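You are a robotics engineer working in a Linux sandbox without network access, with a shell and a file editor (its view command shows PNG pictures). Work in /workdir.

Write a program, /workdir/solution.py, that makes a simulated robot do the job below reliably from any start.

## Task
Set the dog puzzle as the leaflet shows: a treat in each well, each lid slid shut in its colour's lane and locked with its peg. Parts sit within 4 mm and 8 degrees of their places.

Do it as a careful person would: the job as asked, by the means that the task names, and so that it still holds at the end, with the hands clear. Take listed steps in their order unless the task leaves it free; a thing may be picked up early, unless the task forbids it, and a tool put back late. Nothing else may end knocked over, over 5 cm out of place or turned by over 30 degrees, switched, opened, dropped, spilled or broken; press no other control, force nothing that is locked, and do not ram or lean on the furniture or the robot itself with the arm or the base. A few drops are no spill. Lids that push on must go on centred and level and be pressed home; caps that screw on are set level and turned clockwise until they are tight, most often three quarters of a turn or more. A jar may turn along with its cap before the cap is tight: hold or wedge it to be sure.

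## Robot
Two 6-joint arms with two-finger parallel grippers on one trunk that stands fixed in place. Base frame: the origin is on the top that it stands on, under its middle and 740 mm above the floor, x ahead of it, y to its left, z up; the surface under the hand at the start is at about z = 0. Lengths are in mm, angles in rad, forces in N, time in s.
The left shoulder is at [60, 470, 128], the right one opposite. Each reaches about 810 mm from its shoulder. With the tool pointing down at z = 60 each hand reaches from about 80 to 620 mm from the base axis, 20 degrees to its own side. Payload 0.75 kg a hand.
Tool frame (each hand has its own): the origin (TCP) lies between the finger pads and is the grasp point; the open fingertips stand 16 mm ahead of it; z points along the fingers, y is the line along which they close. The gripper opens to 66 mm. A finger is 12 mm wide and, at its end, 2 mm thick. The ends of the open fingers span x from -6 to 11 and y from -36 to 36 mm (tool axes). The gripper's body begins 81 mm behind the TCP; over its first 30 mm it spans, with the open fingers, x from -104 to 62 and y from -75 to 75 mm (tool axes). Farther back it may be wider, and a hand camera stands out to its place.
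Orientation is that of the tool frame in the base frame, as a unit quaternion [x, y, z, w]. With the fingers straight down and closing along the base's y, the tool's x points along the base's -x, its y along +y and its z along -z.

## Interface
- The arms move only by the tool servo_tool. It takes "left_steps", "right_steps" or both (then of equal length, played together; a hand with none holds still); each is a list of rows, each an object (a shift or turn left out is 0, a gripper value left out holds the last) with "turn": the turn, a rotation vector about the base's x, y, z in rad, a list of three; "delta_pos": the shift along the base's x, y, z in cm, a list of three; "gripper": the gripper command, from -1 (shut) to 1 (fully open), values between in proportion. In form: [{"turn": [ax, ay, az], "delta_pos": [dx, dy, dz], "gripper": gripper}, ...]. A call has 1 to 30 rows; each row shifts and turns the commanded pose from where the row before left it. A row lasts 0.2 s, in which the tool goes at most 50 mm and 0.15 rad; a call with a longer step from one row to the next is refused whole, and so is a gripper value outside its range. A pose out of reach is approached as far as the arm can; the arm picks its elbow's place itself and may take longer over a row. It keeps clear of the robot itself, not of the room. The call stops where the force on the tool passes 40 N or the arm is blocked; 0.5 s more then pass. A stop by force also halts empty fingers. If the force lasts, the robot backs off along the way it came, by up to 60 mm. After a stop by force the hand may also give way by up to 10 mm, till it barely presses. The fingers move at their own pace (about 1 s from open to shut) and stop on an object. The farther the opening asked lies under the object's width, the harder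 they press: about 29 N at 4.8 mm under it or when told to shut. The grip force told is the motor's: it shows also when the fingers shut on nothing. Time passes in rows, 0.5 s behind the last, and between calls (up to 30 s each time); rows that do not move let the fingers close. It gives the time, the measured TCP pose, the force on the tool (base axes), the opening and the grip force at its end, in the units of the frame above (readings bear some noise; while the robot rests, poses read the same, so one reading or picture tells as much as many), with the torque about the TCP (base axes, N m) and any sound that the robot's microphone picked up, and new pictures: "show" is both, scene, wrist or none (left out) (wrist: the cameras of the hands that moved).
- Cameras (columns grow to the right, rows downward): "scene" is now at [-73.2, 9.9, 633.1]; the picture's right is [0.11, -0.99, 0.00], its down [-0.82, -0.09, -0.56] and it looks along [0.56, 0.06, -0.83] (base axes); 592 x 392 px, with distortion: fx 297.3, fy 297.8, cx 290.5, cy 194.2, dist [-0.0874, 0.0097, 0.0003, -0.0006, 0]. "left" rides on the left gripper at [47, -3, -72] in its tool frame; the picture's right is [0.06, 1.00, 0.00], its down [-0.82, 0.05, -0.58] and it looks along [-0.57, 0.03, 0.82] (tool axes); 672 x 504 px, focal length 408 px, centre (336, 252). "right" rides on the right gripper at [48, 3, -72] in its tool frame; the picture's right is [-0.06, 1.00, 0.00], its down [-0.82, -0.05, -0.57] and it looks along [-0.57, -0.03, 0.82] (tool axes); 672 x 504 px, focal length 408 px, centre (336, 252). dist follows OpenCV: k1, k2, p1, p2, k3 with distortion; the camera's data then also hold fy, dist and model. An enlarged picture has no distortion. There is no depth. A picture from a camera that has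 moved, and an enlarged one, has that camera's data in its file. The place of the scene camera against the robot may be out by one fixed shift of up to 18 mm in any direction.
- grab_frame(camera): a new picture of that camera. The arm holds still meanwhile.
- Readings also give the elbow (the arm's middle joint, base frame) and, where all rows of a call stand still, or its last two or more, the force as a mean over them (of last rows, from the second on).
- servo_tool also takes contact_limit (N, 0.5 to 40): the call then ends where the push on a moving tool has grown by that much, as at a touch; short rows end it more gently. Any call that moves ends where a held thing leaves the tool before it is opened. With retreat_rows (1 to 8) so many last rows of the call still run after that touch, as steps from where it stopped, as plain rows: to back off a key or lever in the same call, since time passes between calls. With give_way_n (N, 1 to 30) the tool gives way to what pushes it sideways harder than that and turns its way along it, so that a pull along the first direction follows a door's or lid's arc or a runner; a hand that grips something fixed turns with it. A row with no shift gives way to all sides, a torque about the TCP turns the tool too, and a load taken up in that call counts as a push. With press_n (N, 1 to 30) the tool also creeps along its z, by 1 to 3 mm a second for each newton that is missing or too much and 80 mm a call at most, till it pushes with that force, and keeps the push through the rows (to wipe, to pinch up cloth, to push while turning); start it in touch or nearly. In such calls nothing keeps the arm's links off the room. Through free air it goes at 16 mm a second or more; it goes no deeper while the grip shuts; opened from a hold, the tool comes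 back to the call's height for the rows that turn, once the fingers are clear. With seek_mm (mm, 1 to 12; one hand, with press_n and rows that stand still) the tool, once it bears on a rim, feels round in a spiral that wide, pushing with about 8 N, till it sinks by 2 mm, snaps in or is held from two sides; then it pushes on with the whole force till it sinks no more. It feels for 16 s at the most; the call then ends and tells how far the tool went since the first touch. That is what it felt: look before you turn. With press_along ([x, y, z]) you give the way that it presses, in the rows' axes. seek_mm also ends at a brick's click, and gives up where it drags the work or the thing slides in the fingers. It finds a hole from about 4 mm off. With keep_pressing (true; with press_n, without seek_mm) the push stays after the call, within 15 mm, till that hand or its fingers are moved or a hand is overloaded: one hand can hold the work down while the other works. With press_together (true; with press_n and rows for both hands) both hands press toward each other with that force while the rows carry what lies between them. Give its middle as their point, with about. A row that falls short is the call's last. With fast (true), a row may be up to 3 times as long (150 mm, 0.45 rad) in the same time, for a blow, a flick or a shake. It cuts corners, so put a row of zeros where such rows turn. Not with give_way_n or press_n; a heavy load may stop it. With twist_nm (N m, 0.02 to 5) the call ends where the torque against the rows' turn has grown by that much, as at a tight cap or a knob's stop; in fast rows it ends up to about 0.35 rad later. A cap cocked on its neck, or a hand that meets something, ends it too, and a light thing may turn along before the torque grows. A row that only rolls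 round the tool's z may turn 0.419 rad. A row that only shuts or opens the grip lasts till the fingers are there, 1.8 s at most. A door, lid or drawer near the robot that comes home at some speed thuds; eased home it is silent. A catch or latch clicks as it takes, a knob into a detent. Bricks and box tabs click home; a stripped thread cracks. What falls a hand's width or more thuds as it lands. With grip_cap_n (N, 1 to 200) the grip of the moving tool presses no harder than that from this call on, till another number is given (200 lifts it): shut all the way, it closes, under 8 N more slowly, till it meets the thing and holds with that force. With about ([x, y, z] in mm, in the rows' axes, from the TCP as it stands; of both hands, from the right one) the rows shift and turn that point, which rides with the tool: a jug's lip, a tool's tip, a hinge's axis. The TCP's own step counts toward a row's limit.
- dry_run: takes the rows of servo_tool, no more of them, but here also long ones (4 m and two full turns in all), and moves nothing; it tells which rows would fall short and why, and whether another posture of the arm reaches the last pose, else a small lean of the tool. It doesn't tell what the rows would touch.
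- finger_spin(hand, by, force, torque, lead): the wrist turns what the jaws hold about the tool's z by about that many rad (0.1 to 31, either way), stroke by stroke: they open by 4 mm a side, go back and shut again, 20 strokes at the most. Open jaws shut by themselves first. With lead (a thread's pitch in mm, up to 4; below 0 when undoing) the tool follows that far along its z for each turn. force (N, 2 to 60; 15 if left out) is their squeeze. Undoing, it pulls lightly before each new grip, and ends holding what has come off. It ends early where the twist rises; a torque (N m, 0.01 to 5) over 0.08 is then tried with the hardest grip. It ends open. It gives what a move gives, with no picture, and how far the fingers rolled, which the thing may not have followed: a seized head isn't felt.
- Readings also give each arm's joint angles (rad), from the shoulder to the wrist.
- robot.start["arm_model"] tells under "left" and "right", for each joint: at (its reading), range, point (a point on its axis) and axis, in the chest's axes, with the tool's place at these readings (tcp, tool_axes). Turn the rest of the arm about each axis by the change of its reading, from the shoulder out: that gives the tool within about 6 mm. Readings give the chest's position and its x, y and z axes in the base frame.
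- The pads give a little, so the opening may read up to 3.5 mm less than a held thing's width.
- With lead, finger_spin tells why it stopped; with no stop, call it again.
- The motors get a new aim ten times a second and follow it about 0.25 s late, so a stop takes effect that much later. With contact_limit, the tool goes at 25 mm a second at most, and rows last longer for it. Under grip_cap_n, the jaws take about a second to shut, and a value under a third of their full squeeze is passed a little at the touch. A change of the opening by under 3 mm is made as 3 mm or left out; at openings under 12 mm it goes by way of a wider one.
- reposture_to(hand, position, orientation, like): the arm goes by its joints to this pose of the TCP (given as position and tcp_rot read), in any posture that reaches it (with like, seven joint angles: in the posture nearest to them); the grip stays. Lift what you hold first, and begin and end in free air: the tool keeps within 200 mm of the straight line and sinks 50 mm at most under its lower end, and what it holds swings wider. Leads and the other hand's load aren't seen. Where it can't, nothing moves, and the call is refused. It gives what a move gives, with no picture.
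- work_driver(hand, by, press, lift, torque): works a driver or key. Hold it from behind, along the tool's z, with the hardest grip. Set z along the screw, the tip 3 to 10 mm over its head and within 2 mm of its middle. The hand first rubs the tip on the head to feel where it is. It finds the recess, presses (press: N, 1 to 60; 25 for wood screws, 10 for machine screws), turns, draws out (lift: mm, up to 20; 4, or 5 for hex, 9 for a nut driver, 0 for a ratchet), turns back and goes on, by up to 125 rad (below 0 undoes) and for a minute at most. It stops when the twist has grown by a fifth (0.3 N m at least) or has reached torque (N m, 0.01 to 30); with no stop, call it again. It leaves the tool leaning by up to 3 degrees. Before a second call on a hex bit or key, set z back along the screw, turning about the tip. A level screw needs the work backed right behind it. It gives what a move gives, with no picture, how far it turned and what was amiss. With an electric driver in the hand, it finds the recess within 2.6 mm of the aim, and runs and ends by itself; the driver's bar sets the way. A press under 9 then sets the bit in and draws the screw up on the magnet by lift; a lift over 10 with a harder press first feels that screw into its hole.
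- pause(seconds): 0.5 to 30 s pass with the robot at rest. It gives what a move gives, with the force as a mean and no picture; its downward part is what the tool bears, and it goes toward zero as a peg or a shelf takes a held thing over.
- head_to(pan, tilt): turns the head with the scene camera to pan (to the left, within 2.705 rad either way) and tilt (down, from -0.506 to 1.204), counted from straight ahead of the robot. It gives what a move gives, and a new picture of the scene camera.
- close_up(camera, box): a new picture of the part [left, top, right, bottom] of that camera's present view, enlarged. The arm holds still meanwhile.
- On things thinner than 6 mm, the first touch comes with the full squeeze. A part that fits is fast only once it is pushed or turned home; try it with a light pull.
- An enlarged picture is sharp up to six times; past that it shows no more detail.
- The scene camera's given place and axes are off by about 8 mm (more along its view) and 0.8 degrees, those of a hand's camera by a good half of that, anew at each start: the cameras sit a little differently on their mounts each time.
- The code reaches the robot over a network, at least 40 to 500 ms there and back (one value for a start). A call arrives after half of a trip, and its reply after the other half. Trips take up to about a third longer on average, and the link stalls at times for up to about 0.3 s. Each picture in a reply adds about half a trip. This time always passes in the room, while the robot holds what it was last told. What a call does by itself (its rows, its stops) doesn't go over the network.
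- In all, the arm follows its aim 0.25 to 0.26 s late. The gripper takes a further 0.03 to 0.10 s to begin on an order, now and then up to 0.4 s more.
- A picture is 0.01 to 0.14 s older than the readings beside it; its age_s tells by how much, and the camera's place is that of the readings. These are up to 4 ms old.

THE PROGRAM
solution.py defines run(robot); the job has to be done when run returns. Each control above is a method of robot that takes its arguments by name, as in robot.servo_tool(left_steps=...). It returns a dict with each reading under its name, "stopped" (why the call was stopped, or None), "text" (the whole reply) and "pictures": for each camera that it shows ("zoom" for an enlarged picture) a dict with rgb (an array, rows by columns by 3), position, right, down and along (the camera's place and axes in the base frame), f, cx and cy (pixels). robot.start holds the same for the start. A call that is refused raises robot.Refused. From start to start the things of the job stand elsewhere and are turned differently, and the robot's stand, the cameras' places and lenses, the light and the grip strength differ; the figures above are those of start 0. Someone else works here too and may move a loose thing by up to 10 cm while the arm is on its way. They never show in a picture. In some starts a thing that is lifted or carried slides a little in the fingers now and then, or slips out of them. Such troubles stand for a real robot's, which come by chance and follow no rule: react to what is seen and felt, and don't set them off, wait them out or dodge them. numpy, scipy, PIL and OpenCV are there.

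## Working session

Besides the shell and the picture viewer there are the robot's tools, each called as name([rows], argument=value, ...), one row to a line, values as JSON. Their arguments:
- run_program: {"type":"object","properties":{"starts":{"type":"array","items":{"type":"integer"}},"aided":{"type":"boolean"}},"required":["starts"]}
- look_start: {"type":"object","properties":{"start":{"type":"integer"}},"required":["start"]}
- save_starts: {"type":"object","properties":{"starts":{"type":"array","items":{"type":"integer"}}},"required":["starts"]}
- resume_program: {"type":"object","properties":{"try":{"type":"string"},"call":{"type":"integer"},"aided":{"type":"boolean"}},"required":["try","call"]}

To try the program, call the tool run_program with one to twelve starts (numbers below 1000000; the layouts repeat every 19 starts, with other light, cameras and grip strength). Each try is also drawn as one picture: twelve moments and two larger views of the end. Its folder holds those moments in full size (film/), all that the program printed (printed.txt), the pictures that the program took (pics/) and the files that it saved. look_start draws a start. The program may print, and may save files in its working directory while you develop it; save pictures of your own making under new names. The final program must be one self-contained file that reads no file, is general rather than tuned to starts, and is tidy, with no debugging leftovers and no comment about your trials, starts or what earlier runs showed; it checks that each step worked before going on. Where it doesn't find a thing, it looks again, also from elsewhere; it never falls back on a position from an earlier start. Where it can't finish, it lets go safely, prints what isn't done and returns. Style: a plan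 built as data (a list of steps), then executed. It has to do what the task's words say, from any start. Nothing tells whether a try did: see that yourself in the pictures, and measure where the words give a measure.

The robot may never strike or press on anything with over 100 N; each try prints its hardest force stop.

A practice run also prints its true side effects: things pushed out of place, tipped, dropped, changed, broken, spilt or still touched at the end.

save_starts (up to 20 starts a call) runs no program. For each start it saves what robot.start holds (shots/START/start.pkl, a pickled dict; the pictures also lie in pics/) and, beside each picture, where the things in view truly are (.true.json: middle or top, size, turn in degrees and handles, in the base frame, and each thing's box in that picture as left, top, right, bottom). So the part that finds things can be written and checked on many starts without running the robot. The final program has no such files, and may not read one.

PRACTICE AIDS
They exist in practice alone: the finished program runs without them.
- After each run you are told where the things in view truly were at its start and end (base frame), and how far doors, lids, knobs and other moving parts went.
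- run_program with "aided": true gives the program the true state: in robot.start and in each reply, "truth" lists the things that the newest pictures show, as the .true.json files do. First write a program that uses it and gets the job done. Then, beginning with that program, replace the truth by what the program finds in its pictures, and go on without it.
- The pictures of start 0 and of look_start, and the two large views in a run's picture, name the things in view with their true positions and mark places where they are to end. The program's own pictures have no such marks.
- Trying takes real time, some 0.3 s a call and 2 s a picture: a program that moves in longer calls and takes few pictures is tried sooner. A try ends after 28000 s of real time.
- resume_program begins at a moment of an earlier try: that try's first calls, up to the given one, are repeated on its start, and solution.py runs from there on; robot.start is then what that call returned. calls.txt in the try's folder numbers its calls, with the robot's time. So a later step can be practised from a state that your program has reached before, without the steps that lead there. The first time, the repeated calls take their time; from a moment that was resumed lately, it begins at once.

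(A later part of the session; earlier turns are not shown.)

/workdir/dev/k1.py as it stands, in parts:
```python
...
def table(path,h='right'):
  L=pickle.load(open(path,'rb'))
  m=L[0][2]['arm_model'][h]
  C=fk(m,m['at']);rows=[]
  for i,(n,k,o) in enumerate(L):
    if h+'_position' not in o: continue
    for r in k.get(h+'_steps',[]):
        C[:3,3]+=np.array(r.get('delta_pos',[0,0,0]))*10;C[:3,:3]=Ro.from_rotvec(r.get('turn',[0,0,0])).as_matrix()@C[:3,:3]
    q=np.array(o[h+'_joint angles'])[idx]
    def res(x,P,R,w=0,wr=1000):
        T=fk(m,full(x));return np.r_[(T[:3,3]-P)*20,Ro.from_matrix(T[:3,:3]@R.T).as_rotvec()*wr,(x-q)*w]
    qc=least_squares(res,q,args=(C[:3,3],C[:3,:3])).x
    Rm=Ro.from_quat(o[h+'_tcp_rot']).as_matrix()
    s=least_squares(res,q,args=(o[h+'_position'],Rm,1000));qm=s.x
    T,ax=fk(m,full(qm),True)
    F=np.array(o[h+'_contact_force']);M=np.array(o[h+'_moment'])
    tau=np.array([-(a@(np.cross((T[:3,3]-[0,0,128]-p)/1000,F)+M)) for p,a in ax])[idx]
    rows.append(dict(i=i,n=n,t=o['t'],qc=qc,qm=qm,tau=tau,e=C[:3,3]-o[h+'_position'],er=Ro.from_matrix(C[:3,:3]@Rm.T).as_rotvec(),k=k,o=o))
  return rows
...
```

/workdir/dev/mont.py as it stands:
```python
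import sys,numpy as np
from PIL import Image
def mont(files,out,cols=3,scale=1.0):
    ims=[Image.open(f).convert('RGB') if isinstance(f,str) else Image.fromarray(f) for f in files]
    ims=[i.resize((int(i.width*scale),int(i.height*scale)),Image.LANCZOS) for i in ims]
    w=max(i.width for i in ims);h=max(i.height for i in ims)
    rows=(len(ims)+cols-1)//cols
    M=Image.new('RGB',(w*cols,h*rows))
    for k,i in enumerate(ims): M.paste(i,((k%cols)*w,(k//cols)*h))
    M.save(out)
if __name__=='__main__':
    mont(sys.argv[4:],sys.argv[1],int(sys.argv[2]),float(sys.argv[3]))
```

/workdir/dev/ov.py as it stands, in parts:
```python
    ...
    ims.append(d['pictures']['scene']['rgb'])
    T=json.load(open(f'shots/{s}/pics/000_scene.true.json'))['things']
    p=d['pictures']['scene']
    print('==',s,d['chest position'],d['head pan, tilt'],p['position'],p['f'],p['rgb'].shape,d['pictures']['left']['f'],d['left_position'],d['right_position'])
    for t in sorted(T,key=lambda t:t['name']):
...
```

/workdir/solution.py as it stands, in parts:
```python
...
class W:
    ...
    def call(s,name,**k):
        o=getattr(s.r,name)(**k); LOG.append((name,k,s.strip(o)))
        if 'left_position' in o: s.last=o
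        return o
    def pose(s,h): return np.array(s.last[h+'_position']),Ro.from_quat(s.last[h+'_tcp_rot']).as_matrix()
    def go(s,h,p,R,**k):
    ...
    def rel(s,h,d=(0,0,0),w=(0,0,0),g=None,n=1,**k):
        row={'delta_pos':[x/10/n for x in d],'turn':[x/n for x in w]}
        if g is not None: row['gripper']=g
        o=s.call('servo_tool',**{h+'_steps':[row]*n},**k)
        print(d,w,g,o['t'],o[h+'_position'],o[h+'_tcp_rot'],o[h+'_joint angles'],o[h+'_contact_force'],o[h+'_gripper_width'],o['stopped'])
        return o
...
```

```bash
cd /workdir && mkdir -p src
cat > dev/ba.py <<'E'
import pickle,numpy as np,cv2,sys
from scipy.spatial.transform import Rotation as Ro
from scipy.optimize import least_squares
from PIL import Image
from mont import mont
np.set_printoptions(precision=2,suppress=True,linewidth=200)
P0=dict(pitch=74,H=30,rail=38,lane=26,gap=20,lipy=22,raily=-76,back=82,welly=50,wellr=19,holey=-1,rr=12.7,sq=11.7,hx=12.3,oa=16,ob=9.3,doty=-78,dotr=8,ox=156,lx=156,front=-92)
def model(p):
    P=[];D=[];K=[]
    def line(a,b,n,k):
        a=np.array(a,float);b=np.array(b,float);t=(np.arange(n)+1)/(n+1)
        P.append(a+t[:,None]*(b-a));D.append(np.tile((b-a)/np.linalg.norm(b-a),(n,1)));K.extend([k]*n)
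    def ell(x,y,z,a,b,n,k):
        t=np.arange(n)*2*np.pi/n;P.append(np.c_[x+a*np.cos(t),y+b*np.sin(t),z+0*t]);d=np.c_[-a*np.sin(t),b*np.cos(t),0*t];D.append(d/np.linalg.norm(d,axis=1)[:,None]);K.extend([k]*n)
    def poly(v,n,k):
        for a,b in zip(v,np.roll(v,-1,0)): line(a,b,n,k)
    X=(np.arange(4)-1.5)*p['pitch'];H=p['H'];y=p['holey'];boxes=[]
    for x in X:
        ell(x,p['welly'],H,p['wellr'],p['wellr'],32,1);ell(x,p['doty'],H,p['dotr'],p['dotr'],16,0)
    ell(X[0],y,H,p['rr'],p['rr'],24,1);ell(X[3],y,H,p['oa'],p['ob'],24,1)
    s=p['sq'];poly(np.array([[X[1]-s,y-s,H],[X[1]+s,y-s,H],[X[1]+s,y+s,H],[X[1]-s,y+s,H]]),6,1)
    t=np.radians(30+60*np.arange(6));r=p['hx']/np.cos(np.pi/6);poly(np.c_[X[2]+r*np.cos(t),y+r*np.sin(t),H+0*t],4,1)
    for half,out,z0,z,y0,y1 in ((p['lane'],p['ox'],H,p['rail'],p['raily'],p['lipy']),(p['gap'],156,p['rail'],42,p['lipy'],p['back'])):
        for a,b in zip(np.r_[-out,X+half],np.r_[X-half,out]):
            line([a,y1,z],[a,y0,z],12,0);line([a,y0,z],[b,y0,z],5,0);line([b,y0,z],[b,y1,z],12,0)
            boxes.append([[a,y0,z0],[b,p['back'],z]])
    line([156,92,42],[-156,92,42],40,0);line([-150,p['front'],H],[150,p['front'],H],40,0)
    for x in X: line([x-p['gap'],p['back'],42],[x+p['gap'],p['back'],42],6,0)
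    boxes.append([[-156,p['back'],H],[156,92,42]])
    return np.vstack(P),np.vstack(D),np.array(K),np.array(boxes)
def visible(P,eye,boxes):
    d=eye-P;d[np.abs(d)<1e-9]=1e-9
    a=(boxes[None,:,0]+.05-P[:,None])/d[:,None];b=(boxes[None,:,1]-.05-P[:,None])/d[:,None]
    t0=np.minimum(a,b).max(2);t1=np.maximum(a,b).min(2)
    return ~((t1>np.maximum(t0,0))).any(1)
def proj(pic,x,P):
    Q=Ro.from_rotvec(x[:3]).apply(P)+x[3:];return Q[:,:2]/np.maximum(Q[:,2:],1)*pic['f']+[pic['cx']-.5,pic['cy']-.5]
def measure(pic,x,M,R):
    P,D,K,B=M;uv=proj(pic,x,P);t=proj(pic,x,P+D*.1)-uv;t/=np.linalg.norm(t,axis=1)[:,None];n=np.c_[-t[:,1],t[:,0]]
    eye=Ro.from_rotvec(x[:3]).inv().apply(-x[3:]);h,w=pic['rgb'].shape[:2]
    ok=visible(P,eye,B)&(uv[:,0]>5)&(uv[:,0]<w-5)&(uv[:,1]>5)&(uv[:,1]<h-5)
    s=np.arange(-R-2,R+2.1,.5);im=pic['im'];prof=0
    for k in (-1.5,0,1.5):
        g=(uv[:,None]+n[:,None]*s[None,:,None]+k*t[:,None]).astype(np.float32);prof=prof+cv2.remap(im,g[...,0],g[...,1],cv2.INTER_LINEAR,borderMode=cv2.BORDER_REPLICATE)/3
    g=prof[:,5:-3]-prof[:,3:-5];lum=prof[:,4:-4].mean(2)+20;sc=np.linalg.norm(g,axis=2)/lum
    sc[(K[:,None]==1)&(g.sum(2)<0)]=0
    dark=(prof.max(2)<75)&(prof[...,0]-prof[...,2]<.3*prof[...,0]+3)
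    sc[dark[:,8:]|dark[:,:-8]]=0
    s=s[4:-4];j=np.argmax(sc*np.exp(-.5*(s/R)**2),1);ok&=(j>0)&(j<len(s)-1);j=j.clip(1,len(s)-2);i=np.arange(len(j))
    a,b,c=sc[i,j-1],sc[i,j],sc[i,j+1];off=s[j]+.5*np.clip(.5*(a-c)/np.minimum(a-2*b+c,-1e-6),-1,1);ok&=b>0.05
    return ok,uv+n*off[:,None],n
def coarse(pic,x,M):
    P,D,K,B=M;im=cv2.GaussianBlur(np.log(pic['im'].mean(2)+15),(0,0),3);gx=cv2.Sobel(im,-1,1,0);gy=cv2.Sobel(im,-1,0,1);h,w=im.shape;best=(-1,)
    wood=cv2.erode(((pic['im'][...,0]-pic['im'][...,2])>.3*pic['im'][...,0]).astype(np.uint8),np.ones((7,7)));gx*=wood;gy*=wood
    for rz in np.arange(-.08,.081,.02):
      for dz in (-10,0,10):
        y=np.r_[(Ro.from_rotvec([0,0,rz])*Ro.from_rotvec(x[:3])).as_rotvec(),Ro.from_rotvec([0,0,rz]).apply(x[3:])+[0,0,dz]]
        uv=proj(pic,y,P[K==1]);t=proj(pic,y,(P+D*.1)[K==1])-uv;t/=np.linalg.norm(t,axis=1)[:,None]
        d=np.stack(np.meshgrid(np.arange(-60,61,3),np.arange(-60,61,3)),-1).reshape(-1,2);q=(uv[None]+d[:,None]).round().astype(int);u=q[...,0].clip(0,w-1);v=q[...,1].clip(0,h-1)
        sc=(np.clip(-gx[v,u]*t[:,1]+gy[v,u]*t[:,0],-.5,.5)*(u==q[...,0])*(v==q[...,1])).sum(1);k=sc.argmax()
        if sc[k]>best[0]: best=(sc[k],y,d[k])
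    _,y,d=best;r=Ro.from_rotvec([-d[1]/pic['f'],d[0]/pic['f'],0]);return np.r_[(r*Ro.from_rotvec(y[:3])).as_rotvec(),r.apply(y[3:])]
def init(pic,o):
    b=[t for t in o['truth'] if 'board' in t['name']][0];R=np.array([pic['right'],pic['down'],pic['along']])
    return np.r_[Ro.from_matrix(R@Ro.from_euler('z',b['yaw'],degrees=True).as_matrix()).as_rotvec(),R@(np.r_[b['centre'][:2],0]-pic['position'])]
def fit(pic,x,M,Rs):
    for R in Rs:
        ok,q,n=measure(pic,x,M,R)
        x=least_squares(lambda x:((proj(pic,x,M[0][ok])-q[ok])*n[ok]).sum(1),x,loss='cauchy',f_scale=R/5,x_scale=[.01]*3+[1]*3).x
    return x
if __name__=='__main__':
    V=[]
    for n,k,o in pickle.load(open('runs/003_start0/log.pkl','rb')):
        if 'right' in o['pictures'] and o['right_gripper_width']>60: V.append((o['pictures']['right'],o))
    for o in pickle.load(open('runs/002_start0/out.pkl','rb'))[6:9]: V.append((o['pictures']['zoom'],o))
    p=dict(P0);M=model(p);X=[]
    for pic,o in V:
        pic['im']=cv2.GaussianBlur(pic['rgb'].astype(np.float32),(0,0),.7)
        X.append(fit(pic,coarse(pic,init(pic,o),M),M,(16,12,8,8,6)))
    keys=list(p)
    for R in (7,6,5,4,3,2,2):
        ms=[measure(pic,x,M,R) for (pic,o),x in zip(V,X)]
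        def res(z):
            P=model(dict(zip(keys,z)))[0];xs=z[len(keys):].reshape(-1,6)
            return np.concatenate([((proj(pic,x,P[ok])-q[ok])*n[ok]).sum(1) for (pic,o),x,(ok,q,n) in zip(V,xs,ms)])
        s=least_squares(res,np.r_[list(p.values()),np.ravel(X)],loss='cauchy',f_scale=R/6,x_scale='jac',max_nfev=15)
        p=dict(zip(keys,s.x));X=s.x[len(keys):].reshape(-1,6);M=model(p)
        print(R,np.median(np.abs(s.fun)),{k:round(float(v),2) for k,v in p.items()})
    ims=[]
    for (pic,o),x,(ok,q,n) in zip(V,X,ms):
        x0=init(pic,o);r=((proj(pic,x,M[0][ok])-q[ok])*n[ok]).sum(1)
        print(ok.sum(),np.median(np.abs(r)).round(2),np.degrees((Ro.from_rotvec(x[:3])*Ro.from_rotvec(x0[:3]).inv()).as_rotvec()))
        im=pic['rgb'].copy()
        for u,k in zip(proj(pic,x,M[0]),ok):
            if np.abs(u).max()<2000: cv2.circle(im,tuple(u.round().astype(int).tolist()),1,(0,255,0) if k else (255,0,0),-1)
        ims.append(im)
    mont(ims,'dev/m.png',5,.55)
E
time python3 dev/ba.py
```

```text
7 0.23085327815704682 {'pitch': 74.35, 'H': 30.22, 'rail': 37.74, 'lane': 26.05, 'gap': 19.85, 'lipy': 21.9, 'raily': -73.44, 'back': 80.0, 'welly': 48.41, 'wellr': 18.92, 'holey': -0.59, 'rr': 12.34, 'sq': 11.36, 'hx': 11.88, 'oa': 15.62, 'ob': 8.96, 'doty': -77.35, 'dotr': 7.76, 'ox': 154.35, 'lx': 156.0, 'front': -91.5}
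6 0.18554890672154242 {'pitch': 75.09, 'H': 30.28, 'rail': 37.81, 'lane': 26.32, 'gap': 20.07, 'lipy': 21.75, 'raily': -74.23, 'back': 79.92, 'welly': 48.07, 'wellr': 18.99, 'holey': -1.06, 'rr': 12.43, 'sq': 11.45, 'hx': 11.99, 'oa': 15.81, 'ob': 9.02, 'doty': -78.32, 'dotr': 7.84, 'ox': 155.95, 'lx': 4786.61, 'front': -92.55}
5 0.17050891713848432 {'pitch': 75.1, 'H': 30.21, 'rail': 37.74, 'lane': 26.32, 'gap': 20.09, 'lipy': 21.79, 'raily': -74.16, 'back': 79.92, 'welly': 48.11, 'wellr': 18.97, 'holey': -1.0, 'rr': 12.43, 'sq': 11.45, 'hx': 11.99, 'oa': 15.81, 'ob': 9.02, 'doty': -78.26, 'dotr': 7.84, 'ox': 156.0, 'lx': 4767.7, 'front': -92.46}
4 0.16033318231041407 {'pitch': 75.09, 'H': 30.2, 'rail': 37.71, 'lane': 26.32, 'gap': 20.1, 'lipy': 21.81, 'raily': -74.12, 'back': 79.92, 'welly': 48.13, 'wellr': 18.96, 'holey': -0.97, 'rr': 12.43, 'sq': 11.45, 'hx': 11.99, 'oa': 15.8, 'ob': 9.02, 'doty': -78.21, 'dotr': 7.83, 'ox': 156.02, 'lx': 24155.18, 'front': -92.4}
3 0.15308172542657722 {'pitch': 75.08, 'H': 30.21, 'rail': 37.71, 'lane': 26.31, 'gap': 20.11, 'lipy': 21.84, 'raily': -74.06, 'back': 79.92, 'welly': 48.14, 'wellr': 18.94, 'holey': -0.95, 'rr': 12.42, 'sq': 11.45, 'hx': 11.98, 'oa': 15.81, 'ob': 9.01, 'doty': -78.16, 'dotr': 7.83, 'ox': 156.03, 'lx': 24195.1, 'front': -92.33}
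2 0.14652554634137419 {'pitch': 75.05, 'H': 30.23, 'rail': 37.72, 'lane': 26.3, 'gap': 20.11, 'lipy': 21.87, 'raily': -74.0, 'back': 79.91, 'welly': 48.14, 'wellr': 18.93, 'holey': -0.92, 'rr': 12.42, 'sq': 11.44, 'hx': 11.98, 'oa': 15.8, 'ob': 9.0, 'doty': -78.09, 'dotr': 7.82, 'ox': 156.03, 'lx': 24193.75, 'front': -92.26}
2 0.14539130801921651 {'pitch': 75.06, 'H': 30.22, 'rail': 37.71, 'lane': 26.3, 'gap': 20.11, 'lipy': 21.87, 'raily': -73.99, 'back': 79.91, 'welly': 48.15, 'wellr': 18.93, 'holey': -0.92, 'rr': 12.42, 'sq': 11.44, 'hx': 11.98, 'oa': 15.81, 'ob': 9.0, 'doty': -78.09, 'dotr': 7.82, 'ox': 156.04, 'lx': 24119.27, 'front': -92.26}
549 0.19 [-4.92 -2.45 -6.51]
352 0.19 [-4.43 -1.62 -7.97]
331 0.19 [-4.34 -1.66 -8.09]
264 0.18 [-5.18 -0.59 -8.07]
503 0.16 [-5.48 -2.22 -5.84]
423 0.16 [-5.57 -3.68 -4.53]
271 0.12 [ 4.52 -2.26 -6.89]
221 0.15 [ 4.4   2.16 -8.44]
76 0.05 [ 40.85  -9.78 -11.92]
451 0.15 [ 4.41 -4.04 -4.04]
437 0.14 [-5.59 -1.41 -6.99]
194 0.15 [-5.29  7.26 -1.29]
666 0.12 [ 0.51  0.03 -0.91]
486 0.14 [ 0.43  0.08 -0.89]
536 0.11 [ 0.5   0.05 -0.91]
real	0m27.225s
user	0m38.703s
sys	0m0.903s
```

View /workdir/dev/m.png

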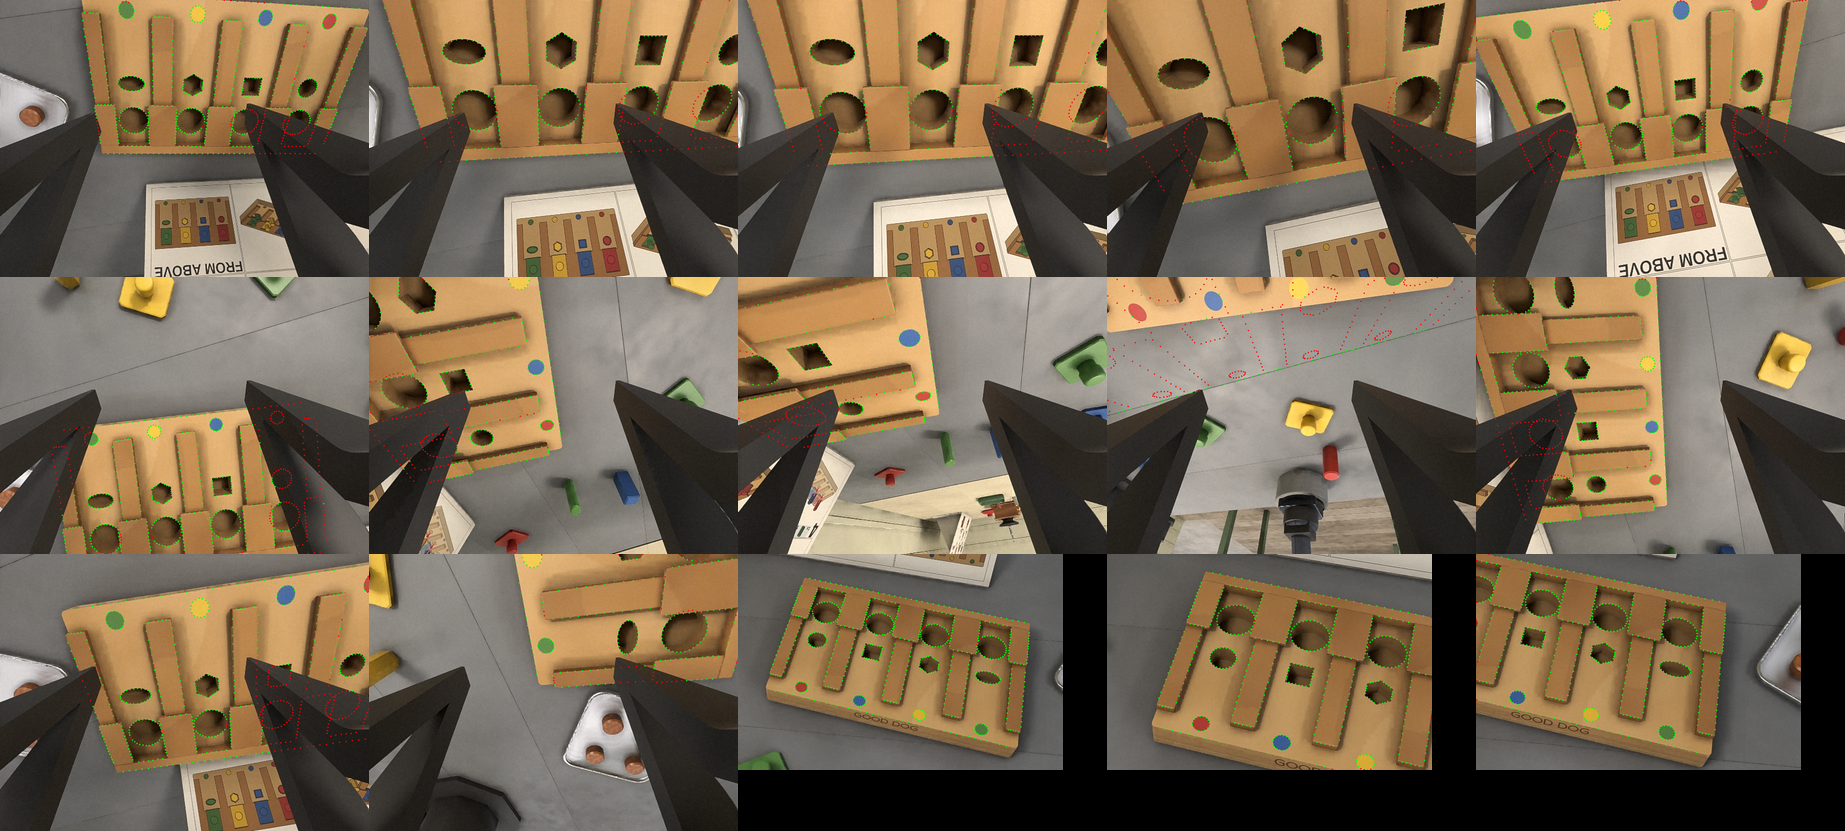

